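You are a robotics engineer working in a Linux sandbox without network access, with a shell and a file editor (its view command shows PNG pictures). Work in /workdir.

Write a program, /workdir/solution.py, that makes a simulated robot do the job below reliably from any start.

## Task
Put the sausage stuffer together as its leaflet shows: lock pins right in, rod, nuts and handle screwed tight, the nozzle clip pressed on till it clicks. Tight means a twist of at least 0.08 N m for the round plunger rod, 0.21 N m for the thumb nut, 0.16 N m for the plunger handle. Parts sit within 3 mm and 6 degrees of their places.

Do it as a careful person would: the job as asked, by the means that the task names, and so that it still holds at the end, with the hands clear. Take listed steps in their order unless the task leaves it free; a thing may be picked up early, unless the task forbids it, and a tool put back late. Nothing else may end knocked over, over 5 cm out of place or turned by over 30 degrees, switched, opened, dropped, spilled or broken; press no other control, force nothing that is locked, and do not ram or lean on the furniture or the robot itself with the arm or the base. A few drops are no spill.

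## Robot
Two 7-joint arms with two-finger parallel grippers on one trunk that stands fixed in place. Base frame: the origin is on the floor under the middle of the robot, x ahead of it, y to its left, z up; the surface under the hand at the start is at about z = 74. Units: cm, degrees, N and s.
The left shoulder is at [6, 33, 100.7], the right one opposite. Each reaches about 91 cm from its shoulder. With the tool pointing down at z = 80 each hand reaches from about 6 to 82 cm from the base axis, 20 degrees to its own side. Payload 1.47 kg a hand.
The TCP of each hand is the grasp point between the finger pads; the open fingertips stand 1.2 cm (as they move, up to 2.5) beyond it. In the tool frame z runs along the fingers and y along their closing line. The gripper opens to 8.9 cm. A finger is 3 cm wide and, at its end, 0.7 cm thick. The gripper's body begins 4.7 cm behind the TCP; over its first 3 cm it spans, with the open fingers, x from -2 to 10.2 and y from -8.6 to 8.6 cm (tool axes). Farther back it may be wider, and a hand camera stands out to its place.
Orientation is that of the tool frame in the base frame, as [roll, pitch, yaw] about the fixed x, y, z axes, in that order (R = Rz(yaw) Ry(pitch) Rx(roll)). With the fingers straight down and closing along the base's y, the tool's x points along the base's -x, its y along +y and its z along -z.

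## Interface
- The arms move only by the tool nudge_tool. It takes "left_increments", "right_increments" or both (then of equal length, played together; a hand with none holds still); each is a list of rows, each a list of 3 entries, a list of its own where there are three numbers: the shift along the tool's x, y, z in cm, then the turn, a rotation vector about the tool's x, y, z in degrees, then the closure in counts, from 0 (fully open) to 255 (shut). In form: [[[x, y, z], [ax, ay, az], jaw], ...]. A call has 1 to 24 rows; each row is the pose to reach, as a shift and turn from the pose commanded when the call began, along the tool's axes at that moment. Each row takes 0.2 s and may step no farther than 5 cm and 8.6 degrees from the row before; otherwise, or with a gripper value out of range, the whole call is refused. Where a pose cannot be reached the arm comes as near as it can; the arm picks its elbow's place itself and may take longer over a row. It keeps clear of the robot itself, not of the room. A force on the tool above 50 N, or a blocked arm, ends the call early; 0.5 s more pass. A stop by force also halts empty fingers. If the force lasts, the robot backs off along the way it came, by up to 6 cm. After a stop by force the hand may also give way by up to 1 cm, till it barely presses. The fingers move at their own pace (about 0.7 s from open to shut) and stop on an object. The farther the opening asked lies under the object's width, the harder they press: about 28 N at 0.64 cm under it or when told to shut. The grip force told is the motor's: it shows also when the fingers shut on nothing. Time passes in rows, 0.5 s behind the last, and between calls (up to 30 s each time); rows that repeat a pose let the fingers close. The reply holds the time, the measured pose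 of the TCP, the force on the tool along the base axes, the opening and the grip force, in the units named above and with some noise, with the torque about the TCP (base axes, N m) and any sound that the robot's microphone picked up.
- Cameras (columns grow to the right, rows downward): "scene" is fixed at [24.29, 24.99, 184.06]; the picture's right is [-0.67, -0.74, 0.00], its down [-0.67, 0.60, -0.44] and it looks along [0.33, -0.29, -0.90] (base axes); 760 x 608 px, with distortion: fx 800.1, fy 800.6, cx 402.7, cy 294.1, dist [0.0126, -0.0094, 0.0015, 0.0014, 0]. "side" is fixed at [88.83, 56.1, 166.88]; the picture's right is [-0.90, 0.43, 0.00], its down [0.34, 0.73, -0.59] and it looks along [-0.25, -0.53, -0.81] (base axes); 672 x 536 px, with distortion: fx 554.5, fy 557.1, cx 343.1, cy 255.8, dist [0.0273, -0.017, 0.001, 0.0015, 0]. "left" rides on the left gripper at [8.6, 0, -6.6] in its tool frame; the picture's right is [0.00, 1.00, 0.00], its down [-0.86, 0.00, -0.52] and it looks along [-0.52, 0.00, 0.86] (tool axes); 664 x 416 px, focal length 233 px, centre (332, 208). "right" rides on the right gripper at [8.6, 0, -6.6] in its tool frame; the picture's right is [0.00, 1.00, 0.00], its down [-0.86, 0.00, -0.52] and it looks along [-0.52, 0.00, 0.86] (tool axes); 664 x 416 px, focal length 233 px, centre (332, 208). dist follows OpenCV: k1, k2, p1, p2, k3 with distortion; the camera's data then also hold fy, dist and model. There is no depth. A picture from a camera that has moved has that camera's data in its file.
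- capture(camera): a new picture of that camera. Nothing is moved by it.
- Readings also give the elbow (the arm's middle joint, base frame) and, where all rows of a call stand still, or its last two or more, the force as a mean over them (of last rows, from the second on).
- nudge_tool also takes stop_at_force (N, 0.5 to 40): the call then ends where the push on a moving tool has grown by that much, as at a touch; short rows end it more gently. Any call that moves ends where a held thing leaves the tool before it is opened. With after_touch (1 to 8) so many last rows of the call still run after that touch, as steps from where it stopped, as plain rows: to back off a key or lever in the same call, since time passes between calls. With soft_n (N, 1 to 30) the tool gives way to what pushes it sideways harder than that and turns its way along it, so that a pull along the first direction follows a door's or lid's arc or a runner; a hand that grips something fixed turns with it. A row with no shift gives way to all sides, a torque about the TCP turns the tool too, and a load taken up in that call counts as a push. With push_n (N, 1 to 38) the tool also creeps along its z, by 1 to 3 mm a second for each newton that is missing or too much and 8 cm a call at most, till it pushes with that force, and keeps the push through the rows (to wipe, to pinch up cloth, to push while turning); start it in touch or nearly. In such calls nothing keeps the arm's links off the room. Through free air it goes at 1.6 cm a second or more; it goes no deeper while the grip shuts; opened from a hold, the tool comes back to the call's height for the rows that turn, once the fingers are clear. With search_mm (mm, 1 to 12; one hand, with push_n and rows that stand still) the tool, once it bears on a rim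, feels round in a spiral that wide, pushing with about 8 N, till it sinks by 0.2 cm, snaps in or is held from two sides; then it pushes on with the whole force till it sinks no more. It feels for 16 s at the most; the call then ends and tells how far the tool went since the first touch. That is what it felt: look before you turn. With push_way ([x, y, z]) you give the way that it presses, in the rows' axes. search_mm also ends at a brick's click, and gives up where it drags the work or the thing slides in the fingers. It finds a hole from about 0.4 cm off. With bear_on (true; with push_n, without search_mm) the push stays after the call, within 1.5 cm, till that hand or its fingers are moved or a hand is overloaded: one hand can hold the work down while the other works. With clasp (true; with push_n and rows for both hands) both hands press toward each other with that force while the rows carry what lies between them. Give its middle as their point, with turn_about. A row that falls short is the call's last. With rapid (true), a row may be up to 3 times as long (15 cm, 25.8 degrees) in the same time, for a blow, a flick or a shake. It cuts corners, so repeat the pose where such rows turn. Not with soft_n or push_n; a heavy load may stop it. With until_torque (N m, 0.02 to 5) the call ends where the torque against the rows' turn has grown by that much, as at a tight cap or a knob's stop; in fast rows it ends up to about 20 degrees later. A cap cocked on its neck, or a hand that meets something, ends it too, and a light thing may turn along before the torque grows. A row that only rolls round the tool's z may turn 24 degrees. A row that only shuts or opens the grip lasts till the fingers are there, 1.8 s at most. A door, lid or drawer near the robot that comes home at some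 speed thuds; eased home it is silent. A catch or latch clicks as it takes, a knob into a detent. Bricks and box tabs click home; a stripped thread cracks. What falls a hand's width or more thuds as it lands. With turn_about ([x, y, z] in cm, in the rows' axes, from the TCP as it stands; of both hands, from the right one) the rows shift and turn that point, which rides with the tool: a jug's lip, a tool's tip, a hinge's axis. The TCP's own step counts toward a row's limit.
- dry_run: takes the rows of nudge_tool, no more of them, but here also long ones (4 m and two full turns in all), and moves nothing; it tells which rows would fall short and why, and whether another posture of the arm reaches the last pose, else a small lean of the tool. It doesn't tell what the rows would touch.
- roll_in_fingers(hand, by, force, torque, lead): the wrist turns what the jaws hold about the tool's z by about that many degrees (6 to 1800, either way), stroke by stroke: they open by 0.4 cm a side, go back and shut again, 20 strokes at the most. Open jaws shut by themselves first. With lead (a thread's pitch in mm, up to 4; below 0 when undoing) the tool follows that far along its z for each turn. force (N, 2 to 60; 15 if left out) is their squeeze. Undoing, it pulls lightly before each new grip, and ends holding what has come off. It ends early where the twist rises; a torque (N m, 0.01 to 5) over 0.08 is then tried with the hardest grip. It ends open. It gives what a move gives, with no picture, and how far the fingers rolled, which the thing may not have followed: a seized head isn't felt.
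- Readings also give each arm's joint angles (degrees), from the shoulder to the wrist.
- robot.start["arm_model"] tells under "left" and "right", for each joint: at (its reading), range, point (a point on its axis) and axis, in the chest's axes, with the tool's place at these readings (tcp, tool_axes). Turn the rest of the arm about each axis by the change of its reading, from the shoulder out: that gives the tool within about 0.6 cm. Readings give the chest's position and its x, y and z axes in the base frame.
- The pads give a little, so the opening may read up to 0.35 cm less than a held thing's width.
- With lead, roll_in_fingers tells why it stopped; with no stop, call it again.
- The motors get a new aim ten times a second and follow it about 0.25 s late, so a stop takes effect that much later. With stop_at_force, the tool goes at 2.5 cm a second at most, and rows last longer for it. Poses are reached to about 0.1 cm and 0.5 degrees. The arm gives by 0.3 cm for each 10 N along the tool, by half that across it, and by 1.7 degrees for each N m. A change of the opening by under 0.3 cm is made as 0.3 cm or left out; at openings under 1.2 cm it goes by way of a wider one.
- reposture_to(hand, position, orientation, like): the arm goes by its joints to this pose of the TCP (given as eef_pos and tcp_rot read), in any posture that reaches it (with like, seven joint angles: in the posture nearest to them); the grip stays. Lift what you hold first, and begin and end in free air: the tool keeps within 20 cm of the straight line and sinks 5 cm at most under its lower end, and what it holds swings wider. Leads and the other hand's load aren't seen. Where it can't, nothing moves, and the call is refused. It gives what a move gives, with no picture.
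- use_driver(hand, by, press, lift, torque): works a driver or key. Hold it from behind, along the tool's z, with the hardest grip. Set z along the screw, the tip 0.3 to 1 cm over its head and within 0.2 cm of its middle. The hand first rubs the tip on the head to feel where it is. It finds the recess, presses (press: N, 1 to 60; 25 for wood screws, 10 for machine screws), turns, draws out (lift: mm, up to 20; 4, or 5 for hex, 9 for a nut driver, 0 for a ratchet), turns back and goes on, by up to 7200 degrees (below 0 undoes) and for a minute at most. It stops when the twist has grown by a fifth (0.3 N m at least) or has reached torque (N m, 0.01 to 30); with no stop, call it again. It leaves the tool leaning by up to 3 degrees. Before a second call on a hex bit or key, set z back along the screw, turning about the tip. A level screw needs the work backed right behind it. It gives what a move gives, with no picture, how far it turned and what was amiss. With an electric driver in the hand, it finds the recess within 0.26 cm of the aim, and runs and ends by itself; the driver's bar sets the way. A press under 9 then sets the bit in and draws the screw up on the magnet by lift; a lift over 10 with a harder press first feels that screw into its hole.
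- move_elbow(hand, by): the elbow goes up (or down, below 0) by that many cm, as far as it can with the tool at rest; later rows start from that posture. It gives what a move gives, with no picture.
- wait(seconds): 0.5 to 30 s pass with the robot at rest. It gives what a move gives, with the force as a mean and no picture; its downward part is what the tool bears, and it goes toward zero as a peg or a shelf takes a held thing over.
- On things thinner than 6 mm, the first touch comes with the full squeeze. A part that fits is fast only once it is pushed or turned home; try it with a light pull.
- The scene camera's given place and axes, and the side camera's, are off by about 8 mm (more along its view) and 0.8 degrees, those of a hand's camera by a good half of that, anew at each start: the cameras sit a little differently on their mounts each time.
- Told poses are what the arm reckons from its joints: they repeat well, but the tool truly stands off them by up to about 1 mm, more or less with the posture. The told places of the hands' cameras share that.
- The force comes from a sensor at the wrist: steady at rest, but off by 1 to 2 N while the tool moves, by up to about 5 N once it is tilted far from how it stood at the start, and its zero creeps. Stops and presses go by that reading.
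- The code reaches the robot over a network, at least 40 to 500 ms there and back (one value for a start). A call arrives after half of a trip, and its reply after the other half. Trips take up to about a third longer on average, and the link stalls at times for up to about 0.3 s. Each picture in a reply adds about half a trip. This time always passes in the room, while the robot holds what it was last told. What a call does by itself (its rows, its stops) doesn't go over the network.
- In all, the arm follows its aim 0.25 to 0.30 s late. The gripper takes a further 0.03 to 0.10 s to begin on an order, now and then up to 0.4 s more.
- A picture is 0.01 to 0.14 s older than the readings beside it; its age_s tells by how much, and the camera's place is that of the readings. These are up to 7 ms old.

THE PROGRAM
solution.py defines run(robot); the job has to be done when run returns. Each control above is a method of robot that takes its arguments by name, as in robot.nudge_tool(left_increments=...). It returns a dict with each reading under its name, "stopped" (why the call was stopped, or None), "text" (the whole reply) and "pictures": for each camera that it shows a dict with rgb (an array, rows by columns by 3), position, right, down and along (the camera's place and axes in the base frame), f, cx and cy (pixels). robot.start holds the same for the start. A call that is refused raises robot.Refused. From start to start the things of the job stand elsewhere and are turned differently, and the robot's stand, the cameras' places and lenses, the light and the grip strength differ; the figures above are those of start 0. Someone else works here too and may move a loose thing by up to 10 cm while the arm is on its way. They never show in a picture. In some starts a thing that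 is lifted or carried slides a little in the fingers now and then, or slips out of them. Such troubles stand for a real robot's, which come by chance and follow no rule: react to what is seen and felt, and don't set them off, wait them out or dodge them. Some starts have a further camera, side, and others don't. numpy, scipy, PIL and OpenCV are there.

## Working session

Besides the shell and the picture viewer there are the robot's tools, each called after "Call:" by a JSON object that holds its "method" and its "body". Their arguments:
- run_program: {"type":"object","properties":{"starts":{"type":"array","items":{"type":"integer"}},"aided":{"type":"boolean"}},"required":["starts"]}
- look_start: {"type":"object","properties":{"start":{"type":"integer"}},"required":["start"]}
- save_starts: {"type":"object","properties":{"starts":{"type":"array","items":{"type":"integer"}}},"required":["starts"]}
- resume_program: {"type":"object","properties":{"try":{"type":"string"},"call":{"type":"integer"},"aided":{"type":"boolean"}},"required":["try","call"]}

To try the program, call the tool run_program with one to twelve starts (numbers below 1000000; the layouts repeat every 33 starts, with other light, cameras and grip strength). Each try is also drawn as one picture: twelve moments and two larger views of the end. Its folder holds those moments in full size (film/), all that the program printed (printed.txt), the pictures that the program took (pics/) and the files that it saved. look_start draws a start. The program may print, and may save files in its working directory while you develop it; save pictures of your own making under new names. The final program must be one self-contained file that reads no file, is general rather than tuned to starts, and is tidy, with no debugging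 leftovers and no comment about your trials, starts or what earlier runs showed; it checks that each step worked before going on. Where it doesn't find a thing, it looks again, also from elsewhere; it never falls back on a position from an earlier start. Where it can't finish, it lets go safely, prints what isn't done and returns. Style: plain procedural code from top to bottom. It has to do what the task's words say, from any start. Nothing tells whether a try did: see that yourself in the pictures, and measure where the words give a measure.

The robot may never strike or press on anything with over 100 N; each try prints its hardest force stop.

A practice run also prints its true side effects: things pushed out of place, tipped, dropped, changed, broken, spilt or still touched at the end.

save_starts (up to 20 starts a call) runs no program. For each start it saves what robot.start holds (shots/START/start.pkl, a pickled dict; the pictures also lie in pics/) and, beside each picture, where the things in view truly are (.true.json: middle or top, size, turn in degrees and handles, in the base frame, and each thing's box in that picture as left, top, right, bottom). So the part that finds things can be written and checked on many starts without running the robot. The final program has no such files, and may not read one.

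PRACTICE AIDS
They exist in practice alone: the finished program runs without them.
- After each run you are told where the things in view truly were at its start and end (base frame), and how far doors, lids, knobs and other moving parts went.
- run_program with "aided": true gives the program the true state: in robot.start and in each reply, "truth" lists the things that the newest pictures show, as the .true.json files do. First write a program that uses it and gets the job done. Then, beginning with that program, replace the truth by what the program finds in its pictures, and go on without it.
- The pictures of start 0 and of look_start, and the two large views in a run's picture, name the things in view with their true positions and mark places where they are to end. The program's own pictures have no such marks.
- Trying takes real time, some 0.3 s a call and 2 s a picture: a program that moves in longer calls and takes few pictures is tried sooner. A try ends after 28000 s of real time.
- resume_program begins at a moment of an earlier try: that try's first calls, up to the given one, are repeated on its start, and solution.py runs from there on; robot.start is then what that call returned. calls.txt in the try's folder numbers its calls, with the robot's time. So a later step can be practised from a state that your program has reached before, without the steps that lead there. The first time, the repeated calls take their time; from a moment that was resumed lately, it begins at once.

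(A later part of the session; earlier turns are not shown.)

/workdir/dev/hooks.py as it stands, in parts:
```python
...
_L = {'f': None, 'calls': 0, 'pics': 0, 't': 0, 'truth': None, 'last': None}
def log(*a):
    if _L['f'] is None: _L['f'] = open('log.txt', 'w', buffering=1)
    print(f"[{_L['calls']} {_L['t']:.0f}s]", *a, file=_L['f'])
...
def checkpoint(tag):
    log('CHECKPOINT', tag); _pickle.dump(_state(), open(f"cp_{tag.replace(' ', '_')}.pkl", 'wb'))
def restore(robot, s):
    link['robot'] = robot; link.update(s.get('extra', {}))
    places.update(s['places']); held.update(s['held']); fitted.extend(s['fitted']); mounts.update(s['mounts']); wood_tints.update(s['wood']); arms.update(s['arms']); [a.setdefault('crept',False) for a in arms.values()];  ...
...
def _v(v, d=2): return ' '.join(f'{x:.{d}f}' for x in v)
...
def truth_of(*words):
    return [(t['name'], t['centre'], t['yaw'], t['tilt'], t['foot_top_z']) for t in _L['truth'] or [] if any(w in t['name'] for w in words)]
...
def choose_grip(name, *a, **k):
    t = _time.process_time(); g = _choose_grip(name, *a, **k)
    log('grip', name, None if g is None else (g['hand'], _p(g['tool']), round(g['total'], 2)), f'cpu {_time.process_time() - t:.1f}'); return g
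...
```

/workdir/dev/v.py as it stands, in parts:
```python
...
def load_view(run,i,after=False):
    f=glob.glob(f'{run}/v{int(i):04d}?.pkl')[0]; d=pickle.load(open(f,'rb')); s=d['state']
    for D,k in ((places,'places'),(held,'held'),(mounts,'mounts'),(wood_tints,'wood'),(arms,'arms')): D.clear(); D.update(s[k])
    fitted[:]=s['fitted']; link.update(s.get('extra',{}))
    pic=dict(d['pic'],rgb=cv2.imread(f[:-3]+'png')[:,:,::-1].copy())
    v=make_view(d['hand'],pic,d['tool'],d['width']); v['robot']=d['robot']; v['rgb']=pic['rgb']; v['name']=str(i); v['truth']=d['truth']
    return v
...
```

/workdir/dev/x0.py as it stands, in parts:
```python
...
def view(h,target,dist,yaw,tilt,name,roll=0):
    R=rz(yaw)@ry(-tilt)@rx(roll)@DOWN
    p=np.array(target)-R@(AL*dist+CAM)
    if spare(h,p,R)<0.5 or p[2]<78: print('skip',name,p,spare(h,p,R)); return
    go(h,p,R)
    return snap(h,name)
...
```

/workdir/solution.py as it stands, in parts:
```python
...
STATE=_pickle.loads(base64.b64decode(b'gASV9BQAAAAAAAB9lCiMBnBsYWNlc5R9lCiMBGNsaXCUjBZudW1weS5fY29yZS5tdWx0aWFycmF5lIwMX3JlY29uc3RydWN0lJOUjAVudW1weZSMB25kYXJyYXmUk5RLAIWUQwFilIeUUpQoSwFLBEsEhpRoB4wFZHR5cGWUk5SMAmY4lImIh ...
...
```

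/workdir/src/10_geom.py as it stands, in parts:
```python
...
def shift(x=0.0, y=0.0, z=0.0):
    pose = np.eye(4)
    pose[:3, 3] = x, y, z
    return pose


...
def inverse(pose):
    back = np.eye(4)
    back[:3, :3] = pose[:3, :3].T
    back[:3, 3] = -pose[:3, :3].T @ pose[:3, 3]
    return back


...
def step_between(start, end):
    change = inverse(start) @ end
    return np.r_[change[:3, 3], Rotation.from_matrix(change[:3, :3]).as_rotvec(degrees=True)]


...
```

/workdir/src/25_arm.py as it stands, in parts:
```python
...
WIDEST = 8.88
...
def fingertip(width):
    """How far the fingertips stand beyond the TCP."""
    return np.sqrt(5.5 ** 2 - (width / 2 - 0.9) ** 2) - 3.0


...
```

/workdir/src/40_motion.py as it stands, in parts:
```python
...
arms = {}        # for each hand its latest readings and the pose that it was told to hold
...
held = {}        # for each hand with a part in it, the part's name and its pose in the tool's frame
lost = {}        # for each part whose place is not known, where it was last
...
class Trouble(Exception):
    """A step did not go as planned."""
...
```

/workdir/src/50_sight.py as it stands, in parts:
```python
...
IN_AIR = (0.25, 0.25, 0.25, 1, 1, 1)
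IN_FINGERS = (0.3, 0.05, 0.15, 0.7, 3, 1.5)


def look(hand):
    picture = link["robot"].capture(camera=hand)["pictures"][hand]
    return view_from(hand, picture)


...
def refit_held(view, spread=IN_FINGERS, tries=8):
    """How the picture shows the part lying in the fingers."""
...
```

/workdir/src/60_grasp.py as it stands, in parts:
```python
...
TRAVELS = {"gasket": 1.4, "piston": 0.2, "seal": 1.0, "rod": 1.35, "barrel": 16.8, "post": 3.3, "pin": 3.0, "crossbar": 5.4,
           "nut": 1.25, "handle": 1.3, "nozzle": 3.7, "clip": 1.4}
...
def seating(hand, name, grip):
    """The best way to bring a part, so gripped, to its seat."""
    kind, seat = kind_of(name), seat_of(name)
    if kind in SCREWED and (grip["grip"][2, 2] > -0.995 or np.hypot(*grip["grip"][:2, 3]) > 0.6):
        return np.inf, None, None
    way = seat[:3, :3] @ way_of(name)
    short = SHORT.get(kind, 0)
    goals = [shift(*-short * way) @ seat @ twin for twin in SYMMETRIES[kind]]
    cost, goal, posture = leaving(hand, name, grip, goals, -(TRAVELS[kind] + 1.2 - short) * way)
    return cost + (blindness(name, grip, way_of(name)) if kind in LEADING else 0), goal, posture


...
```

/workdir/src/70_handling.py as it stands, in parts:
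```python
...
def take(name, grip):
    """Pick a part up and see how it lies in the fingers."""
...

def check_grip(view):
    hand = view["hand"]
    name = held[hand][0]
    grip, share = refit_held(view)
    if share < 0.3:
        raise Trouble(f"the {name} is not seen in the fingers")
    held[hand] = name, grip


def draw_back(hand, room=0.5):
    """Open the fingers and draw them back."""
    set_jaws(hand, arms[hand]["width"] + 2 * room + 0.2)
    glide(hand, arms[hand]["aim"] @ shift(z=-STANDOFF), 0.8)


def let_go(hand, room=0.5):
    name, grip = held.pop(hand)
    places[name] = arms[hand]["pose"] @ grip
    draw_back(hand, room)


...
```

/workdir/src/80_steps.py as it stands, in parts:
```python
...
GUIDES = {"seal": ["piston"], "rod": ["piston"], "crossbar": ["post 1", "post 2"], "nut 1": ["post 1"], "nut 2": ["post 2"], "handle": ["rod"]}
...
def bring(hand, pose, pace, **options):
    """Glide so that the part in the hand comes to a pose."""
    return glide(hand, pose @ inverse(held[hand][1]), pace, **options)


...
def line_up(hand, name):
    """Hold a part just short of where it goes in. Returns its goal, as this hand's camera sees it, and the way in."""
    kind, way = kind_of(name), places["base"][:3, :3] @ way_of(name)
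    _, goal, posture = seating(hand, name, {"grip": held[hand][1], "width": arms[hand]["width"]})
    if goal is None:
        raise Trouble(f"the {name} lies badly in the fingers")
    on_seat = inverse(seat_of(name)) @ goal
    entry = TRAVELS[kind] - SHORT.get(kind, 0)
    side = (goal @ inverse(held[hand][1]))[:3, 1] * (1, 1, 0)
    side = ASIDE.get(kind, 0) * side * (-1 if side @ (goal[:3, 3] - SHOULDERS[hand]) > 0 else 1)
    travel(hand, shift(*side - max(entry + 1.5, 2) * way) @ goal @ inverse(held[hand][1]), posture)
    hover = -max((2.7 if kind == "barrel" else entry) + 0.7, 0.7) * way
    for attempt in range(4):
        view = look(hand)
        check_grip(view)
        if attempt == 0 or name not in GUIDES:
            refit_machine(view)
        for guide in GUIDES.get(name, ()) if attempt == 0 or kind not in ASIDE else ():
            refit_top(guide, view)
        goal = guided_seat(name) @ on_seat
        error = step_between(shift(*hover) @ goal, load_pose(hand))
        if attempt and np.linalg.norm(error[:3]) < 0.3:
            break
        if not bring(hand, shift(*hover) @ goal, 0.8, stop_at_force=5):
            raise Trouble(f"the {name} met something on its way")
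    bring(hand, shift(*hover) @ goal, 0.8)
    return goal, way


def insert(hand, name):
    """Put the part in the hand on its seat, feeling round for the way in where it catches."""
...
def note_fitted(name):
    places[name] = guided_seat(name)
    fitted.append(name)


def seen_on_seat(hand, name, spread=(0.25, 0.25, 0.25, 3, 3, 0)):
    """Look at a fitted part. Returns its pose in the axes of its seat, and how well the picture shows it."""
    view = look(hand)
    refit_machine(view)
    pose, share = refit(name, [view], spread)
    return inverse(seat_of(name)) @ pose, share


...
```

```bash
cd /workdir; cat dev/hooks.py dev/truthpose.py dev/common.py dev/build.py dev/exp2.py dev/l.sh dev/lib.py dev/v.py dev/tr.py; ls runs | tail -8; ls shots; cat tmp/t4.py | head -40
```

```text
# ================= development hooks (never in the final file)
import warnings; warnings.filterwarnings('ignore')
import time as _time, pickle as _pickle, sys as _sys, traceback as _tb, os as _os
np.set_printoptions(precision=2, suppress=True, linewidth=200)
_L = {'f': None, 'calls': 0, 'pics': 0, 't': 0, 'truth': None, 'last': None}
def log(*a):
    if _L['f'] is None: _L['f'] = open('log.txt', 'w', buffering=1)
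    print(f"[{_L['calls']} {_L['t']:.0f}s]", *a, file=_L['f'])
def say(*a): log('##', *a)
def _state(): return {'places': dict(places), 'held': dict(held), 'fitted': list(fitted), 'mounts': dict(mounts), 'wood': dict(wood_tints), 'arms': {h: dict(a) for h, a in arms.items()}, 'calls': _L['calls'], 'extra': {k: v for k, v in link.items() if k != 'robot'}}
def checkpoint(tag):
    log('CHECKPOINT', tag); _pickle.dump(_state(), open(f"cp_{tag.replace(' ', '_')}.pkl", 'wb'))
def restore(robot, s):
    link['robot'] = robot; link.update(s.get('extra', {}))
    places.update(s['places']); held.update(s['held']); fitted.extend(s['fitted']); mounts.update(s['mounts']); wood_tints.update(s['wood']); arms.update(s['arms']); [a.setdefault('crept',False) for a in arms.values()]; [a.setdefault('gripped',a['width']) for a in arms.values()]; _L['calls'] = s['calls']
def _p(T): return ' '.join(f'{v:.2f}' for v in T[:3, 3]) + ' | ' + ' '.join(f'{v:.1f}' for v in Rotation.from_matrix(T[:3, :3]).as_euler('xyz', degrees=True))
def _v(v, d=2): return ' '.join(f'{x:.{d}f}' for x in v)
_order = order
def order(control, **kw):
    try: r = _order(control, **kw)
    except Exception as e:
        _L['calls'] += 1; log('REFUSED', control, e); raise
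    _L['calls'] += 1; _L['t'] = r['t']; _L['last'] = r
    hands = [h for h in HANDS if kw.get('hand') == h or h + '_increments' in kw] or [_L.get('hand', 'left')]
    _L['hand'] = hands[0]
    extra = [f'{k}: {r[k]}' for k in r if not k.startswith(('left_', 'right_', 'chest', 'left joints', 'right joints')) and k not in ('t', 'text', 'truth', 'pictures', 'stopped', 'hardest press of base, trunk or arm so far')]
    opts = {k: v for k, v in kw.items() if not k.endswith('_increments') and k not in ('hand', 'position', 'orientation', 'like')}
    for h in hands:
        a = arms[h]; rows = kw.get(h + '_increments')
        log(control[:5], h[0], (f'{len(rows)}r j{rows[-1][2]}' if rows else ''), opts or '', _p(a['pose']), 'F', _v(a['force'], 1), 'T', _v(a['torque']), 'w', a['width'], a['squeeze'], 'q', _v(a['joints'], 0), 'ey', round(r[h + '_elbow'][1]),
            ('dq %.0f' % abs(a['joints'] - kw['like']).max() if 'like' in kw else ''), ('STOP ' + r['stopped'].replace('stopped in ', '').replace('the force on the tool changed by as much', 'force')[:110]) if r['stopped'] else '', extra or '')
    return r
_view_from = view_from
def view_from(hand, picture):
    v = _view_from(hand, picture); _L['pics'] += 1; v['id'] = f"v{_L['calls']:04d}"
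    cv2.imwrite(f"{v['id']}{hand[0]}.png", picture['rgb'][:, :, ::-1])
    _pickle.dump({'hand': hand, 'tool': v['tool'], 'width': v['width'], 'robot': v['robot'], 'pic': {k: x for k, x in picture.items() if k != 'rgb'}, 'state': _state(), 'truth': _L['truth']}, open(f"{v['id']}{hand[0]}.pkl", 'wb'))
    return v
def look(hand):
    r = link['robot'].capture(camera=hand); _L['calls'] += 1; _L['truth'] = r.get('truth')
    log('look', hand)
    return view_from(hand, r['pictures'][hand])
def truth_of(*words):
    return [(t['name'], t['centre'], t['yaw'], t['tilt'], t['foot_top_z']) for t in _L['truth'] or [] if any(w in t['name'] for w in words)]
_refit = refit
def refit(name, views, *a, **k):
    pose, share = _refit(name, views, *a, **k)
    log('refit', name, _p(pose), 'moved', _v(apply(pose, middle_of(name)) - apply(places[name], middle_of(name))), f'share {share:.2f}')
    return pose, share
_refit_held = refit_held
def refit_held(view, *a, **k):
    pose, share = _refit_held(view, *a, **k); name, g = held[view['hand']]
    c = shift(z=fingertip(view['width']) - 0.8)
    log('held', name, 'change', _v(step_between(c, pose @ inverse(g) @ c)), f'share {share:.2f}')
    return pose, share
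_refit_machine = refit_machine
def refit_machine(view):
    b = places['base']; s = _refit_machine(view); log('machine moved', _v(step_between(b, places['base'])), f'share {s:.2f}'); return s
_calibrate = calibrate
def calibrate(views):
    s = _calibrate(views); log('calibrated', round(s, 2), len(views), *[h + ' ' + _v(step_between(MOUNT, mounts[h])) for h in HANDS], 'base', _p(places['base'])); return s
_choose_grip = choose_grip
def choose_grip(name, *a, **k):
    t = _time.process_time(); g = _choose_grip(name, *a, **k)
    log('grip', name, None if g is None else (g['hand'], _p(g['tool']), round(g['total'], 2)), f'cpu {_time.process_time() - t:.1f}'); return g
_refit_top = refit_top
def refit_top(name, view):
    b = places[name]; s = _refit_top(name, view); log('top', name, _v(places[name][:2, 3]), 'off seat', _v(places[name][:2, 3] - seat_of(name)[:2, 3]), f'share {s:.2f}'); return s
_line_up = line_up
def line_up(hand, name):
    g, w = _line_up(hand, name); log('lined up', name, 'err', _v(step_between(g, load_pose(hand))), truth_of(kind_of(name))); _L['goal'] = g; return g, w
_insert = insert
def insert(hand, name):
    _insert(hand, name); log('inserted', name, _v(step_between(_L['goal'], load_pose(hand))))
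_press = press
def press(*a, **k):
    s = _press(*a, **k); log('pressed, short', round(s, 2)); return s
NAMES={'stuffer base':'base','yellow gasket':'gasket','white piston':'piston','blue seal':'seal','steel barrel':'barrel','square post':'post','lock pin':'pin','red crossbar':'crossbar','white nozzle':'nozzle','thumb nut':'nut','round plunger rod':'rod','plunger handle':'handle','nozzle clip':'clip'}
def truth_poses(T,flip=False):
    P={}; cnt={}
    for t in sorted(T,key=lambda t:-t['centre'][1]):
        if t['name'] not in NAMES: continue
        k=NAMES[t['name']]; n=k
        if k in('post','pin','nut'): cnt[k]=cnt.get(k,0)+1; n=f'{k} {cnt[k]}'
        R=turn(z=t['yaw']+90)
        if k in('handle','clip') and t['tilt']>45: R=R@turn(y=-90 if flip else 90)
        if k=='crossbar' or k=='post': R=turn(z=wrapped(t['yaw']+90,180))
        mid=np.array([0,0,3.7]) if k=='base' else middle_of(k)
        P[n]=shift(*t['centre'])@R@shift(*-mid)
        if k in('base','piston','barrel','nut','crossbar') and t['foot_top_z'][0]<74.1: P[n][2,3]=BENCH
    return P
def truth_fixtures(P):
    g,s=P['gasket'][:3,3],P['seal'][:3,3]; m=(g*1.06+s*0.94)/2
    F={'rails':shift(m[0],m[1],BENCH)@turn(z=heading(g-s)-90)}
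    if 'rod' in P: F['rack']=shift(*P['rod'][:2,3],BENCH)@turn(z=heading(P['post 1'][:3,0]))
    if 'nozzle' in P: F['cradle']=shift(z=-2.8)@P['nozzle']
    b=P['base'][:3,3]
    F['leaflet']=shift(b[0]+10.5,b[1],BENCH)
    return F
def begin_aided(robot):
    link['robot']=robot; take_readings(robot.start); _L['truth']=robot.start['truth']
    for h in HANDS: learn_wood(h,robot.start['pictures'][h])
    P=truth_poses(robot.start['truth']); places.update(P); places.update(truth_fixtures(P))
    views=calibration_views('left')+calibration_views('right')
    calibrate(views)
    Q=truth_poses(robot.start['truth'],True)
    for n in ('handle','clip'):
        a=refit(n,views); places[n]=Q[n]; b=refit(n,views); places[n]=max(a,b,key=lambda r:r[1])[0]
    checkpoint('cal')
def fetch(name,hands=HANDS):
    g=choose_grip(name,lambda h,g: seating(h,name,g)[0],hands)
    take(name,g); hand=g['hand']
    cost,goal,posture=seating(hand,name,dict(g,grip=held[hand][1]))
    return hand,goal,posture
def aim_over(hand,name,goal,posture,target,up,rel=None):
    """hover so that the part is `up` short of goal, look, correct; returns the corrected goal"""
    way=places['base'][:3,:3]@way_of(name)
    rel=inverse(places[target])@goal
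    travel(hand,shift(*-(up+0.8)*way)@goal@inverse(held[hand][1]),posture)
    for k in range(2):
        glide(hand,shift(*-up*way)@goal@inverse(held[hand][1]),0.5)
        v=look(hand); check_grip(v)
        refit_machine(v)
        if target!='base': places[target]=refit(target,[v],(0.15,0.15,0,0,0,0))[0]
        goal=places[target]@rel
        log('err',_v(step_between(shift(*-up*way)@goal,arms[hand]['pose']@held[hand][1])),truth_of(kind_of(name)))
    return goal,way
def report(hand,*names):
    v=look(hand); refit_machine(v)
    for n in names:
        pose,share=refit(n,[v],(0.3,0.3,0.3,2,2,0)); places[n]=pose
        log('REPORT',n,'off seat',_v(step_between(seat_of(n),pose)[:3]),'tilt',round(angle_between(pose[:3,2],Z),1),truth_of(kind_of(n)))
def clamp_plan(hand):
    sweep=moved_solids(joined(tube(1.5,9,20),tube(4,20,23),tube(8,23,28),tube(12,28,60))['solids'],places['base'])
    best=np.inf,None,None
    for g in grips_of('base',places['base'],[((0,0,7.9),Y,8.0,0.44,1.1,0)]):
        c=g['cost']+crowding(sweep,[g['tool']],8.88)
        if c<best[0]:
            t,q=taking(hand,'base',g,('piston','seal'))
            if c+t<best[0]: best=c+t,g,q
    log('clamp',best[0],_p(best[1]['tool']))
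    return dict(best[1],hand=hand,posture=best[2])
def st(hand,a='piston',b='rod'):
    look(hand); t=truth_of(a)[0]; u=truth_of(b)[-1]; log('   ',t[1:],u[1:],'rel',(u[2]-t[2])%360)
def off(hand,name,goal): log('  at',_v(step_between(goal,arms[hand]['pose']@held[hand][1])))
def tool_for(hand,goal,way,up): return shift(*-up*way)@goal@inverse(held[hand][1])
def align(hand,name,goal,up,target='base',n=2):
    way=places['base'][:3,:3]@way_of(name); rel=inverse(places[target])@goal
    for k in range(n):
        glide(hand,tool_for(hand,goal,way,up),0.7,stop_at_force=4)
        v=look(hand); check_grip(v); refit_machine(v)
        if target!='base': places[target]=refit(target,[v],(0.15,0.15,0,0,0,0))[0]
        goal=places[target]@rel
        log('err',_v(step_between(shift(*-up*way)@goal,arms[hand]['pose']@held[hand][1])),truth_of(kind_of(name)))
    glide(hand,tool_for(hand,goal,way,up),0.7)
    return goal,way
def push_pin(name):
    seat=seat_of(name); way=seat[:3,0]; places[name]=shift(*-1.4*way)@seat
    tools=[(abs(swing)/30+abs(tilt-35)/30,seat@turn(z=swing)@DOWN@turn(y=-tilt)@shift(1.5,0,-fingertip(0))) for tilt in (25,35,45) for swing in (0,20,-20)]
    hand,tool,posture=choose_touch(tools,-3*way,0,[name])
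    make_way_for(hand); set_jaws(hand,0)
    travel(hand,shift(*-3*way)@tool,posture)
    glide(hand,shift(*0.5*way)@tool,0.2,stop_at_force=8); log('short',(tool[:3,3]-arms[hand]['pose'][:3,3])@way)
    glide(hand,shift(*-2.5*way+2*Z)@tool,0.7); places[name]=seat
    v=look(hand); refit_machine(v); p,s=fit_pose(shape_of(name),seat,[v],solids_of(n for n in places if n!=name),(0.5,0.05,0.05,2,2,1),seat,4); log('pin',_v(step_between(seat_of(name),p)),s,truth_of('pin'))
import sys,glob,base64,pickle
# usage: build.py final | build.py dev [exp.py] [checkpoint.pkl]
src=''.join(open(f).read() for f in sorted(glob.glob('/workdir/src/*.py')))
if sys.argv[1]=='dev':
    src+=open('/workdir/dev/hooks.py').read()+'\n'+open('/workdir/dev/truthpose.py').read()
    for a in sys.argv[2:]:
        if a.endswith('.pkl'):
            raw=open(a,'rb').read(); src+=f"\nimport base64\nSTATE=_pickle.loads(base64.b64decode({base64.b64encode(raw)!r}))\n"; print('resume at call',pickle.loads(raw)['calls'])
        else: src+='\n'+open(a).read()
    src+='''
_run=run
def run(robot):
    t=_time.time()
    try: _run(robot)
    except BaseException: log(_tb.format_exc()); print(_tb.format_exc()[-700:])
    log('END real',round(_time.time()-t),'cpu',round(_time.process_time()))
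'''
open('/workdir/solution.py','w').write(src); compile(src,'s','exec'); print(len(src.splitlines()),'lines')
def run(robot):
    restore(robot,STATE); hand='left'
    for k in range(3):
        order('wait',seconds=2); look(hand); log(truth_of('white nozzle'))
    for k in range(4):
        glide(hand,shift(z=3)@arms[hand]['aim'],1.0); look(hand); log(truth_of('white nozzle'))
    for k in range(4):
        glide(hand,shift(-2,-6,0)@arms[hand]['aim'],2.0); look(hand); log(truth_of('white nozzle'))
    travel(hand,shift(0,15,-5)@arms[hand]['aim']); look(hand); log(truth_of('white nozzle'))
#!/bin/bash
# compact log: l.sh RUN [from] [to]
f=$(ls -d /workdir/runs/$1*)/log.txt
awk -v a=${2:-0} -v b=${3:-99999} '{n=substr($1,2)+0} $1 ~ /^\[[0-9]/ {on=(n>=a && n<=b)} on' $f | grep -v ' look \| repos ' | sed -E 's/ q( -?[0-9]+){7} ey -?[0-9]+//; s/np.float64//; s/stop_at_force/saf/; s/ +$//' | cut -c1-${W:-210}
import sys,pickle,glob,json,time,os
sys.path.insert(0,'/workdir/dev')
for f in sorted(glob.glob('/workdir/src/*.py')): exec(compile(open(f).read(),f,'exec'))
np.set_printoptions(precision=2,suppress=True,linewidth=170)
def load_cp(f):
    s=pickle.load(open(glob.glob(f)[0],'rb'))
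    for D,k in ((places,'places'),(held,'held'),(mounts,'mounts'),(wood_tints,'wood'),(arms,'arms')): D.clear(); D.update(s[k])
    fitted[:]=s['fitted']; link.update(s.get('extra',{}))
def who(tool,width,without=()):
    r=sorted((round(float(hand_gap(solids_of([n]),tool,width)),2),n) for n in places if n not in without)
    return r[:2]
# usage: v.py RUN "ids" [cols] [size] [names for overlay/crop, comma separated; '-' none] [raw]
exec(open('/workdir/dev/lib.py').read())
def load_view(run,i,after=False):
    f=glob.glob(f'{run}/v{int(i):04d}?.pkl')[0]; d=pickle.load(open(f,'rb')); s=d['state']
    for D,k in ((places,'places'),(held,'held'),(mounts,'mounts'),(wood_tints,'wood'),(arms,'arms')): D.clear(); D.update(s[k])
    fitted[:]=s['fitted']; link.update(s.get('extra',{}))
    pic=dict(d['pic'],rgb=cv2.imread(f[:-3]+'png')[:,:,::-1].copy())
    v=make_view(d['hand'],pic,d['tool'],d['width']); v['robot']=d['robot']; v['rgb']=pic['rgb']; v['name']=str(i); v['truth']=d['truth']
    return v
def tile(v,items,size=520,draw=True,pad=14,gain=None):
    E=[outline(v,m,p,o) for m,p,o in items]; E=[e for e in E if len(e['pixels'])>2]
    if E:
        px=np.vstack([e['pixels'] for e in E]); lo=px.min(0)-pad; hi=px.max(0)+pad
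    else: lo=np.zeros(2); hi=np.array([664,416.])
    s=size/max(hi-lo); M=np.array([[s,0,-lo[0]*s],[0,s,-lo[1]*s]])
    im=cv2.warpAffine(v['rgb'][:,:,::-1],M,(int((hi-lo)[0]*s),int((hi-lo)[1]*s)),flags=cv2.INTER_CUBIC)
    im=(255*(im/255.*(gain or min(2.5,215/np.percentile(im,98)))).clip(0,1)**0.8).astype(np.uint8)
    for e in E if draw else ():
        miss,cl=match_edges(v,e,2)
        for q,m,c in zip(e['pixels'],miss,cl): cv2.circle(im,tuple(((q-lo)*s*4).astype(int)),5,(0,255,0) if abs(m)<1 and c>0.25 else (255,0,255),-1,cv2.LINE_AA,2)
    if v['tool'][0,0]<0.3: im=im[::-1,::-1].copy()
    cv2.putText(im,v['name'],(4,16),0,0.5,(0,255,255),1); return im
def sheet(tiles,cols,out='/workdir/tmp/a.png'):
    rows=[]
    for i in range(0,len(tiles),cols):
        r=tiles[i:i+cols]; H=max(t.shape[0] for t in r); rows.append(np.hstack([cv2.copyMakeBorder(t,0,H-t.shape[0],0,2,0) for t in r]))
    W=max(r.shape[1] for r in rows); cv2.imwrite(out,np.vstack([cv2.copyMakeBorder(r,0,2,0,W-r.shape[1],0) for r in rows]))
def items_of(v,names):
    it=[]
    fingers=moved_solids(joined(pad_shape(v['width']),linkage_shape(v['width']))['solids'],v['tool'])
    for n in names:
        if n in places: it.append((shape_of(n),places[n],np.vstack([solids_of(o for o in places if o!=n),v['robot']])))
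        for h,(m,g) in held.items():
            if m==n: it.append((shape_of(n),(v['tool'] if h==v['hand'] else arms[h]['pose'])@g,np.vstack([solids_of(places),fingers])))
    return it
if __name__=='__main__':
    a=sys.argv; run=glob.glob('/workdir/runs/'+a[1]+'*')[0]; cols=int(a[3]) if len(a)>3 else 3; size=int(a[4]) if len(a)>4 else 520
    names=a[5].split(',') if len(a)>5 else []
    T=[]
    for i in a[2].split():
        v=load_view(run,i); T.append(tile(v,items_of(v,names),size,draw=len(a)<7))
    sheet(T,cols)
import pickle, json, glob, numpy as np
def truth(n):
    T=[]
    for f in sorted(glob.glob(f'/workdir/shots/{n}/pics/*.true.json')):
        for t in json.load(open(f))['things']:
            if not any(u['name']==t['name'] and u['centre']==t['centre'] for u in T): T.append(t)
    return T
024_start8
025_start8
026_start8
027_start8
028_start8
029_start8
030_start8
031_start8
0
1
10
11
12
13
14
15
16
17
18
19
2
20
21
22
23
24
25
26
27
28
29
3
30
31
32
33
34
35
4
5
6
66
67
68
69
7
8
9
exec(open('/workdir/dev/lib.py').read())
exec(open('/workdir/dev/truthpose.py').read())
from tr import truth
def load_start(n):
    s=pickle.load(open(f'shots/{n}/start.pkl','rb')); take_readings(s)
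    P=truth_poses(truth(n)); places.clear(); places.update(P); places.update(truth_fixtures(P))
if __name__=='__main__':
  for n in range(33):
    load_start(n); t=time.time()
    g=base_goal(); sw=swept_by_base(g); t1=time.time()-t
    print(n,len(places),places['base'][:2,3],round(heading(places['base'][:3,0])),'->',g[:2,3],in_the_way(sw,2.2),in_the_way(sw,0.8),round(t1,1))
```

View /workdir/start0/pics/000_scene.png

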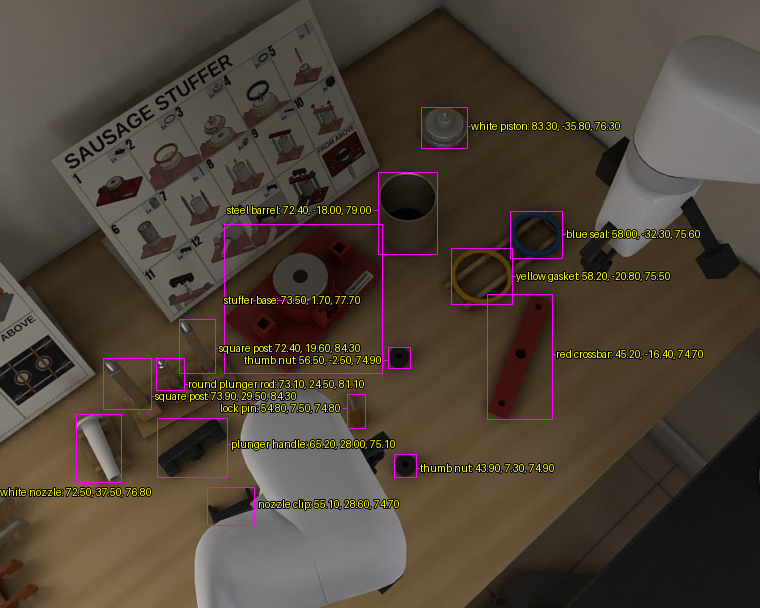

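```bash
cd /workdir; ls runs/030_start8/v*.pkl; W=200 dev/l.sh 030 | tail -32; cat > tmp/w1.py <<'E'
import sys; sys.argv=['x']
exec(open('/workdir/dev/v.py').read().split("if __name__")[0])
run='runs/030_start8'
ids=sorted(int(os.path.basename(f)[1:5]) for f in glob.glob(run+'/v*.pkl'))
for i in ids:
    v=load_view(run,i)
    if v['hand'] not in held: continue
    n,g=held[v['hand']]; c=shift(z=fingertip(v['width'])-0.8)
    for sp,tr in ((IN_FINGERS,8),((0.7,0.05,0.7,0.7,18,1.5),40)):
        t=time.time(); p,s=refit_held(v,sp,tr); print(i,n,step_between(c,p@inverse(g)@c),round(s,2),round(time.time()-t,1))
E
python3 tmp/w1.py
```

```text
runs/030_start8/v0509l.pkl
runs/030_start8/v0514l.pkl
runs/030_start8/v0518l.pkl
runs/030_start8/v0520l.pkl
[511 758s] nudge l 8r j147 {'saf': 8} 54.20 34.88 78.77 | -179.9 15.0 144.6 F 0.2 0.2 0.2 T -0.01 0.03 -0.01 w 3.8 0.1
[512 759s] nudge l 1r j255  54.18 34.89 78.76 | -179.9 15.0 144.7 F 0.0 0.4 0.2 T -0.04 0.01 -0.01 w 2.12 28.0
[513 760s] nudge l 3r j255  54.17 34.86 80.75 | -179.9 15.0 144.6 F -0.1 0.4 -0.4 T -0.04 -0.03 -0.02 w 2.12 28.2
[514 760s] held nozzle change -0.03 0.01 0.05 -0.01 0.09 -0.04 share 0.89
[514 760s] CHECKPOINT nozzle_held
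[518 770s] held nozzle change 0.34 -0.02 -0.16 0.00 -9.45 -0.41 share 0.44
[518 770s] machine moved -0.26 -0.08 -0.07 0.00 -0.00 -0.56 share 0.76
[519 772s] nudge l 2r j255 {'saf': 5} 51.83 -0.83 84.09 | -179.4 6.3 179.5 F -1.2 0.0 0.5 T 0.01 -0.16 -0.02 w 2.12 27.7
[520 772s] held nozzle change 0.20 0.00 -0.01 -0.00 -2.69 -0.22 share 0.49
[520 772s] machine moved -0.02 0.01 -0.00 0.00 -0.00 -0.39 share 0.75
[521 773s] nudge l 1r j255  52.12 -0.75 84.23 | -179.7 3.1 179.2 F -2.7 0.8 3.2 T 0.02 -0.05 0.03 w 2.12 28.2
[521 773s] lined up nozzle err 0.05 0.02 4.61 0.16 0.19 0.32 [('white nozzle', [51.4, -0.9, 81.3], -90.0, 105, [78.3, 84.3]), ('nozzle clip', [40.8, 20.2, 74.7], -23.0, 90, [74.0, 75.4])]
[522 774s] nudge l 24r j255 {'saf': 4} 52.05 -0.73 84.00 | -179.7 2.8 179.1 F -2.7 0.6 0.7 T -0.02 0.08 0.00 w 2.12 28.4  STOP row 4 (left hand): force as was asked; the commanded pose now lies on the
[523 779s] nudge l 2r j255 {'push_n': 8, 'search_mm': 3, 'push_way': [0.04283355727515894, -0.004421236152922039, 0.9999876510566409]} 51.72 -0.70 82.17 | -179.3 7.7 179.2 F -0.5 0.2 1.4 T -0.03 -0.01
[524 796s] nudge l 2r j255 {'push_n': 8, 'search_mm': 5, 'push_way': [0.12810644537048257, 0.0024601024524423185, 0.9926793287734992]} 50.88 0.45 81.63 | -178.6 8.6 -177.0 F 2.5 -0.9 4.8 T -0.10 -0.07
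[525 797s] nudge l 5r j255  51.81 -0.61 84.38 | -179.8 2.8 178.8 F -0.9 0.9 -2.4 T -0.07 0.14 0.01 w 2.08 28.0
[526 798s] nudge l 1r j255  51.85 -0.74 84.62 | -179.7 2.4 178.7 F -3.1 0.7 -4.9 T 0.01 0.38 0.02 w 2.08 27.8
[526 798s] Traceback (most recent call last):
  File "solution.py", line 1725, in run
    try: _run(robot)
         ~~~~^^^^^^^
  File "solution.py", line 1711, in run
    insert(hand,name); look(hand); log(truth_of('nozzle','base')); checkpoint('nozzle_in')
    ~~~~~~^^^^^^^^^^^
  File "solution.py", line 1613, in insert
    _insert(hand, name); log('inserted', name, _v(step_between(_L['goal'], load_pose(hand))))
    ~~~~~~~^^^^^^^^^^^^
  File "solution.py", line 1374, in insert
    raise Trouble(f"the {name} did not go in")
<run_path>.Trouble: the nozzle did not go in

[526 798s] END real 83 cpu 3
514 nozzle [-0.03  0.01  0.05 -0.01  0.09 -0.04] 0.89 0.1
514 nozzle [-0.03  0.01  0.06 -0.01  0.05 -0.05] 0.89 0.7
518 nozzle [ 0.34 -0.02 -0.16  0.   -9.45 -0.41] 0.44 0.1
518 nozzle [  0.19   0.01   0.62  -0.01 -23.14   0.25] 0.88 0.6
520 nozzle [ 0.2   0.   -0.01 -0.   -2.69 -0.22] 0.49 0.1
520 nozzle [ -0.18   0.02   0.7   -0.02 -13.85   0.64] 0.86 0.6
```

```bash
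cd /workdir; cat > tmp/w1.py <<'E'
import sys; sys.argv=['x']
exec(open('/workdir/dev/v.py').read().split("if __name__")[0])
for r in '009 015 018 019 024 026 027 029'.split():
  run=glob.glob(f'runs/{r}*')[0]
  ids=sorted(int(os.path.basename(f)[1:5]) for f in glob.glob(run+'/v*.pkl'))
  out=[]
  for i in ids:
    v=load_view(run,i)
    if v['hand'] not in held: continue
    n,g=held[v['hand']]; c=shift(z=fingertip(v['width'])-0.8)
    p,s=refit_held(v); q,u=refit_held(v,(0.7,0.05,0.7,0.7,18,1.5),40); d=step_between(c,q@inverse(p)@c)
    out.append(f"{i} {n} {s:.2f}/{u:.2f}"+(f" [{d[0]:.1f} {d[2]:.1f} {d[4]:.0f}]" if abs(d[[0,2]]).max()>0.15 or abs(d[4])>2 else ''))
  print(r,'; '.join(out[:22]))
E
python3 tmp/w1.py
```

```text
009 26 pin 1 0.69/0.69 [-0.0 -0.0 5]; 28 pin 1 0.67/0.66 [-0.0 0.1 5]; 41 pin 2 0.73/0.73; 43 pin 2 0.74/0.76 [0.2 -0.2 6]; 67 gasket 0.83/0.83; 71 gasket 0.78/0.78; 73 gasket 0.79/0.80; 86 piston 0.82/0.82; 91 piston 0.71/0.71; 93 piston 0.72/0.72; 105 seal 0.85/0.85; 109 seal 0.83/0.82; 111 seal 0.81/0.81; 125 rod 0.76/0.76; 131 rod 0.82/0.81; 133 rod 0.85/0.87; 136 rod 0.78/0.79 [0.5 -0.4 -5]; 138 rod 0.74/0.72 [0.4 -0.3 -5]; 140 rod 0.83/0.86
015 208 barrel 0.77/0.77; 214 barrel 0.89/0.89; 216 barrel 0.85/0.85; 219 barrel 0.85/0.85
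018 262 post 1 0.92/0.94 [-0.4 0.6 2]; 265 post 1 0.96/0.98 [-0.2 0.5 0]; 267 post 1 0.96/0.98 [-0.2 0.5 0]; 282 pin 1 0.90/0.91
019 282 pin 1 0.92/0.92; 286 pin 1 0.78/0.78; 288 pin 1 0.81/0.81; 291 pin 1 0.79/0.79; 308 pin 2 0.87/0.87; 314 pin 2 0.78/0.80; 316 pin 2 0.74/0.76; 319 pin 2 0.79/0.80
024 351 crossbar 0.89/0.89; 355 crossbar 0.86/0.86; 357 crossbar 0.86/0.86; 360 crossbar 0.83/0.83; 362 crossbar 0.80/0.81; 364 crossbar 0.77/0.77
026 377 nut 2 0.88/0.86 [-0.2 0.2 -2]; 382 nut 2 0.70/0.70; 384 nut 2 0.70/0.70; 387 nut 2 0.59/0.60; 392 nut 2 0.77/0.77; 397 nut 2 0.79/0.82; 402 nut 2 0.84/0.84; 407 nut 2 0.84/0.84; 412 nut 2 0.77/0.78; 417 nut 2 0.86/0.87; 422 nut 2 0.81/0.82; 427 nut 2 0.89/0.88; 429 nut 2 0.85/0.85; 431 nut 2 0.88/0.88; 433 nut 2 0.92/0.93; 435 nut 2 0.90/0.90; 437 nut 2 0.91/0.92; 439 nut 2 0.86/0.90; 441 nut 2 0.83/0.84; 443 nut 2 0.71/0.76; 445 nut 2 0.68/0.71; 447 nut 2 0.71/0.71
027 376 handle 0.72/0.75; 380 handle 0.64/0.64; 389 handle 0.59/0.60; 394 handle 0.47/0.48; 396 handle 0.50/0.49; 399 handle 0.50/0.52; 406 handle 0.46/0.53 [-0.2 0.5 3]; 413 handle 0.46/0.57 [-0.3 0.1 -6]; 420 handle 0.47/0.55 [-0.2 0.1 -7]
029 392 handle 0.51/0.51; 394 handle 0.50/0.50; 402 handle 0.63/0.63; 410 handle 0.62/0.63; 418 handle 0.63/0.64; 426 handle 0.62/0.62; 434 handle 0.58/0.59; 442 handle 0.62/0.62; 450 handle 0.61/0.62; 458 handle 0.63/0.62; 466 handle 0.60/0.61; 474 handle 0.62/0.63; 502 handle 0.36/0.46 [0.7 0.3 17]
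```

```bash
cd /workdir; python3 - <<'E'
import re
def sub(f,a,b):
    s=open(f).read(); assert s.count(a)==1,(f,a,s.count(a)); open(f,'w').write(s.replace(a,b))
sub('src/50_sight.py','IN_FINGERS = (0.3, 0.05, 0.15, 0.7, 3, 1.5)\n','IN_FINGERS = (0.3, 0.05, 0.15, 0.7, 3, 1.5)\nSLID = (0.7, 0.05, 0.7, 0.7, 18, 1.5)\n')
sub('src/70_handling.py','''def check_grip(view):
    hand = view["hand"]
    name = held[hand][0]
    grip, share = refit_held(view)
    if share < 0.3:
        raise Trouble(f"the {name} is not seen in the fingers")
    held[hand] = name, grip
''','''def check_grip(view):
    """Note how the part lies in the fingers. Returns whether it has slid in them."""
    hand = view["hand"]
    name, before = held[hand]
    grip, share = refit_held(view)
    if share < 0.8:
        far, better = refit_held(view, SLID, 40)
        grip, share = (far, better) if better > share + 0.13 else (grip, share)
    if share < 0.3:
        raise Trouble(f"the {name} is not seen in the fingers")
    held[hand] = name, grip
    change = step_between(before, grip)
    return np.linalg.norm(change[:3]) > 0.7 or np.linalg.norm(change[3:]) > 6


def grip_of(hand):
    return {"grip": held[hand][1], "width": arms[hand]["width"], "opening": min(arms[hand]["width"] + 1.2, WIDEST)}
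''')
sub('src/80_steps.py','seating(hand, name, {"grip": held[hand][1], "width": arms[hand]["width"]})','seating(hand, name, grip_of(hand))')
sub('src/80_steps.py','max(entry + 1.5, 2) * way) @ goal @ inverse(held[hand][1]), posture)','max(entry + 2, 2.5) * way) @ goal @ inverse(held[hand][1]), posture)')
sub('src/80_steps.py','''        check_grip(view)
        if attempt == 0 or name not in GUIDES:''','''        if check_grip(view):
            raise Trouble(f"the {name} has slid in the fingers")
        if attempt == 0 or name not in GUIDES:''')
sub('src/80_steps.py','''    bring(hand, shift(*hover) @ goal, 0.8)
    return goal, way''','''    bring(hand, shift(*hover) @ goal, 0.8, stop_at_force=5)
    return goal, way''')
sub('src/60_grasp.py','-(TRAVELS[kind] + 1.2 - short) * way)','-max(TRAVELS[kind] + 2 - short, 2.5) * way)')
sub('dev/hooks.py',"'held': dict(held), ","'held': dict(held), 'lost': dict(lost), ")
sub('dev/hooks.py',"held.update(s['held']); ","held.update(s['held']); lost.update(s.get('lost', {})); ")
E
cat > dev/exp2.py <<'E'
def run(robot):
    restore(robot,STATE); hand='left'; name='nozzle'
    for k in range(3):
        try: insert(hand,name); break
        except Trouble as t: log('TROUBLE',t)
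    look(hand); log(truth_of('white nozzle','base')); checkpoint('nozzle_in')
    let_go(hand); note_fitted(name)
    p,s=seen_on_seat(hand,name); log('seen',_v(step_between(np.eye(4),p)),s,truth_of('white nozzle')); checkpoint('nozzle_done')
    name='clip'
    g=choose_grip(name,lambda h,g: seating(h,name,g)[0]); take(name,g); hand=g['hand']; checkpoint('clip_held')
    for k in range(3):
        try: insert(hand,name); break
        except Trouble as t: log('TROUBLE',t)
    look(hand); log(truth_of('clip','base')); checkpoint('clip_on')
    goal=_L['goal']
    for f in (10,16,24):
        bring(hand,shift(z=-1.5)@goal,0.15,stop_at_force=f-arms[hand]['force'][2]); log(_L['last']['text'][-300:]); look(hand); log(truth_of('clip'))
E
python3 dev/build.py dev dev/common.py dev/exp2.py runs/030_start8/cp_nozzle_held.pkl
```

```text
resume at call 514
1746 lines
```

Call:
{"method": "resume_program", "body": {"try": "030", "call": 514, "aided": true}}

```text
refused: try: one of 020_start8, 021_start8, 022_start8, 023_start8, 024_start8, 025_start8, 026_start8, 027_start8, 028_start8, 029_start8, 030_start8, 031_start8
```

```bash
cd /workdir; W=260 dev/l.sh 032 | tail -70
```

```text
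ls: cannot access '/workdir/runs/032*': No such file or directory
awk: fatal: cannot open file `/log.txt' for reading: No such file or directory
```

Call:
{"method": "resume_program", "body": {"try": "030_start8", "call": 514, "aided": true}}

```text
start 8: the program ran to its end; ended at 822 s after 31 calls; force stops 0; side effects: stuffer clip is still touched; stuffer bar is still touched; picture: runs/032_start8/film.png
truly, at the start (base frame, cm): stuffer base middle [64.7, -1.8, 77.7], turned -88.0 degrees; yellow gasket middle [46.8, -21.9, 75.5], turned -89.0 degrees; white piston middle [77.7, -36.5, 76.3], turned 137.0 degrees; blue seal middle [47.0, -33.4, 75.6], turned -89.0 degrees; steel barrel middle [72.5, -21.4, 79.0], turned -95.0 degrees; square post middle [73.2, 25.0, 84.3], turned -92.0 degrees; lock pin middle [51.5, 10.1, 74.8], turned -97.0 degrees; square post middle [72.9, 15.0, 84.3], turned -92.0 degrees; lock pin middle [50.0, 2.2, 74.8], turned -73.0 degrees; red crossbar middle [62.6, -26.7, 74.7], turned -93.0 degrees; white nozzle middle [54.0, 35.0, 76.8], turned -125.0 degrees; thumb nut middle [45.6, -4.8, 74.9], turned 36.0 degrees; thumb nut middle [49.8, -12.8, 74.9], turned -94.0 degrees; round plunger rod middle [73.0, 20.0, 81.1], turned -92.0 degrees; plunger handle middle [64.7, 18.5, 75.1], turned -76.0 degrees; nozzle clip middle [40.8, 20.2, 74.7], turned -23.0 degrees
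truly, at the end (base frame, cm): stuffer base middle [61.2, -0.9, 78.3], turned -89.0 degrees; yellow gasket middle [61.4, -0.8, 80.9], turned -166.0 degrees; white piston middle [62.0, -0.9, 84.3], turned 132.0 degrees; blue seal middle [61.9, -0.9, 83.4], turned -10.0 degrees; steel barrel middle [62.1, -0.9, 86.2], turned -79.0 degrees; square post middle [62.1, 7.3, 85.6], turned -89.0 degrees; lock pin middle [60.3, 7.3, 78.3], turned -86.0 degrees; square post middle [62.1, -9.0, 85.6], turned -89.0 degrees; lock pin middle [60.4, -9.0, 78.3], turned -93.0 degrees; red crossbar middle [63.1, -0.9, 93.2], turned 88.0 degrees; white nozzle middle [51.6, -0.9, 79.3], turned -90.0 degrees; thumb nut middle [45.6, -4.8, 74.9], turned 36.0 degrees; thumb nut middle [49.8, -12.8, 74.9], turned -94.0 degrees; round plunger rod middle [62.8, -0.9, 91.7], turned 45.0 degrees; plunger handle middle [63.6, -0.9, 98.4], turned 106.0 degrees; nozzle clip middle [49.6, 7.0, 76.6], turned -65.0 degrees
```

```bash
cd /workdir; W=260 dev/l.sh 032 | tail -70
```

```text
[518 770s] held nozzle change 0.06 0.01 0.05 0.01 -2.19 0.38 share 0.81
[518 770s] machine moved -0.26 -0.09 -0.07 0.00 -0.00 -0.71 share 0.76
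[519 771s] nudge l 2r j255 {'saf': 5} 51.27 -0.82 84.20 | -179.1 13.3 -179.5 F 0.1 0.3 0.2 T -0.03 0.02 -0.01 w 2.12 28.1
[520 771s] held nozzle change -0.01 0.00 0.01 0.00 -0.09 0.02 share 0.79
[520 771s] held nozzle change -0.01 -0.00 0.01 0.00 -0.10 0.02 share 0.79
[520 771s] machine moved -0.03 -0.00 0.00 0.00 -0.00 -0.41 share 0.74
[521 773s] nudge l 1r j255 {'saf': 5} 51.30 -0.70 84.34 | -179.1 13.4 -180.0 F -0.1 0.2 0.0 T -0.03 -0.01 -0.01 w 2.12 28.4
[521 773s] lined up nozzle err 0.06 0.05 4.59 -0.24 -0.25 0.09 [('white nozzle', [51.0, -0.8, 82.2], -90.0, 91, [80.2, 84.1]), ('nozzle clip', [40.8, 20.2, 74.7], -23.0, 90, [74.0, 75.4])]
[522 778s] nudge l 24r j255 {'saf': 4} 51.29 -0.78 80.68 | -179.1 13.3 -180.0 F -0.2 0.0 -0.1 T -0.01 -0.01 -0.02 w 2.12 28.2
[523 781s] nudge l 8r j255 {'saf': 4} 51.29 -0.81 79.76 | -179.1 13.4 -180.0 F -0.1 0.3 0.4 T -0.07 0.00 -0.03 w 2.12 27.9  STOP row 8 (left hand): force as was asked; the commanded pose now lies on the row's line, as far along as the tool ["stopped in row 8 (
[523 781s] inserted nozzle 0.03 -0.02 -0.03 -0.24 -0.25 0.09
[524 781s] [('stuffer base', [60.7, -0.9, 77.7], -89.0, 0, [74.0, 81.4]), ('white nozzle', [51.1, -0.8, 77.7], -90.0, 91, [75.8, 79.7])]
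[524 781s] CHECKPOINT nozzle_in
[525 782s] nudge l 1r j160  51.29 -0.81 79.76 | -179.1 13.4 -180.0 F 0.0 0.3 0.0 T -0.03 0.00 -0.02 w 3.28 0.0
[526 784s] nudge l 7r j160  50.23 -0.74 84.66 | -179.1 13.4 -180.0 F 0.3 0.4 -0.3 T -0.04 0.03 -0.02 w 3.28 0.1
[527 784s] machine moved -0.22 -0.01 -0.04 -0.00 0.00 0.94 share 0.68
[527 784s] refit nozzle 55.31 -0.90 77.90 | -1.8 -3.4 0.3 moved -0.16 -0.02 -0.12 share 0.77
[527 784s] seen -0.16 -0.01 0.13 -1.20 -3.09 -0.02 0.7727460153499943 [('white nozzle', [51.0, -0.9, 77.6], -89.0, 92, [75.5, 79.7])]
[527 784s] CHECKPOINT nozzle_done
[527 784s] grip clip ('left', '40.73 20.00 76.74 | 180.0 30.0 -113.8', (3.17)) cpu 0.2
[528 786s] nudge l 1r j45  50.19 -0.71 84.62 | -179.2 13.1 -180.0 F 0.0 0.4 -0.3 T -0.04 -0.01 -0.02 w 7.29 0.0
[530 788s] refit clip 40.71 20.23 74.69 | 67.0 -90.0 0.0 moved -0.16 -0.10 -0.00 share 0.71
[531 789s] nudge l 1r j45  39.74 18.06 80.18 | 179.9 30.1 -113.0 F 0.0 0.0 0.0 T 0.01 0.00 0.00 w 7.29 0.0
[532 791s] nudge l 8r j45 {'saf': 8} 40.52 19.89 76.77 | 179.9 30.1 -113.1 F 0.0 0.2 0.3 T -0.03 0.01 -0.01 w 7.29 0.0
[533 792s] nudge l 1r j255  40.52 19.90 76.79 | 179.8 30.1 -113.1 F 0.0 0.0 -0.1 T 0.02 0.01 0.00 w 5.88 28.1
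[534 794s] nudge l 3r j255  40.51 19.92 78.78 | 179.8 30.1 -113.1 F 0.2 0.0 -0.6 T 0.04 0.02 0.01 w 5.88 28.3
[535 794s] held clip change 0.06 -0.01 0.02 0.03 -0.63 0.13 share 0.54
[535 794s] held clip change 0.85 0.01 -0.87 0.00 5.63 0.12 share 0.71
[535 794s] CHECKPOINT clip_held
[535 794s] TROUBLE the left arm cannot reach where it should go
[535 794s] TROUBLE the left arm cannot reach where it should go
[535 794s] TROUBLE the left arm cannot reach where it should go
[536 794s] [('stuffer base', [60.7, -0.9, 77.7], -89.0, 0, [74.0, 81.4]), ('nozzle clip', [40.7, 20.2, 76.7], -23.0, 90, [76.0, 77.4])]
[536 794s] CHECKPOINT clip_on
[537 800s] nudge l 24r j255 {'saf': (10.6)} 42.84 17.06 78.41 | 173.6 19.6 -122.9 F 0.1 0.1 -0.3 T 0.00 0.01 0.00 w 5.88 27.9
[538 805s] nudge l 24r j255 {'saf': (10.6)} 45.11 14.37 77.95 | 169.5 8.5 -131.4 F 0.1 0.4 -0.1 T -0.04 0.01 0.00 w 5.88 28.2
[539 811s] nudge l 24r j255 {'saf': (10.6)} 47.42 11.62 77.71 | 167.2 -2.9 -138.7 F -1.6 3.6 5.7 T -0.03 -0.04 0.01 w 5.88 28.7
[540 815s] nudge l 24r j255 {'saf': (10.6)} 48.87 9.93 77.69 | 166.5 -10.6 -143.4 F -0.6 0.0 1.4 T -0.03 -0.01 -0.02 w 5.88 27.7  STOP row 17 (left hand): force as was asked; the commanded pose now lies on the row's line, as far along as the too ["stopped in r
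[540 815s] he tool's z of: [90.0, -330.0]
chest position: [-0.01, 0.0, 100.66]
chest axes: [[1.0, 0.0, 0.0001], [0.0, 1.0, 0.0], [-0.0001, 0.0, 1.0]]
stopped in row 17 (left hand): the force on the tool changed by as much as was asked; the commanded pose now lies on the row's line, as far along as the tool got
[541 815s] [('nozzle clip', [47.8, 9.6, 76.0], -56.0, 51, [73.9, 78.1])]
[542 819s] nudge l 24r j255 {'saf': (14.6)} 50.63 7.89 77.81 | 167.2 -18.6 -149.2 F -0.3 0.4 -0.4 T -0.03 -0.02 0.00 w 5.88 28.0  STOP row 20 (left hand): force as was asked; the commanded pose now lies on the row's line, as far along as the too ['the left wri
[542 819s]  something, up to 23 N
chest position: [-0.05, 0.01, 100.66]
chest axes: [[1.0, 0.0, 0.0004], [0.0, 1.0, -0.0001], [-0.0004, 0.0001, 1.0]]
stopped in row 20 (left hand): the force on the tool changed by as much as was asked; the commanded pose now lies on the row's line, as far along as the tool got
[543 819s] [('nozzle clip', [49.3, 7.6, 76.3], -63.0, 43, [74.2, 78.4])]
[544 822s] nudge l 24r j255 {'saf': (24.4)} 50.87 7.39 78.09 | 169.8 -21.1 -151.6 F -0.3 0.5 -0.4 T -0.04 -0.02 0.01 w 5.88 27.4  STOP row 7 (left hand): force as was asked; the commanded pose now lies on the row's line, as far along as the tool ['the left wri
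[544 822s] n something, up to 16 N
chest position: [-0.05, 0.01, 100.66]
chest axes: [[1.0, 0.0, 0.0005], [0.0, 1.0, -0.0001], [-0.0005, 0.0001, 1.0]]
stopped in row 7 (left hand): the force on the tool changed by as much as was asked; the commanded pose now lies on the row's line, as far along as the tool got
[545 822s] [('nozzle clip', [49.6, 7.0, 76.6], -65.0, 40, [74.6, 78.6])]
[545 822s] END real 99 cpu 4
```

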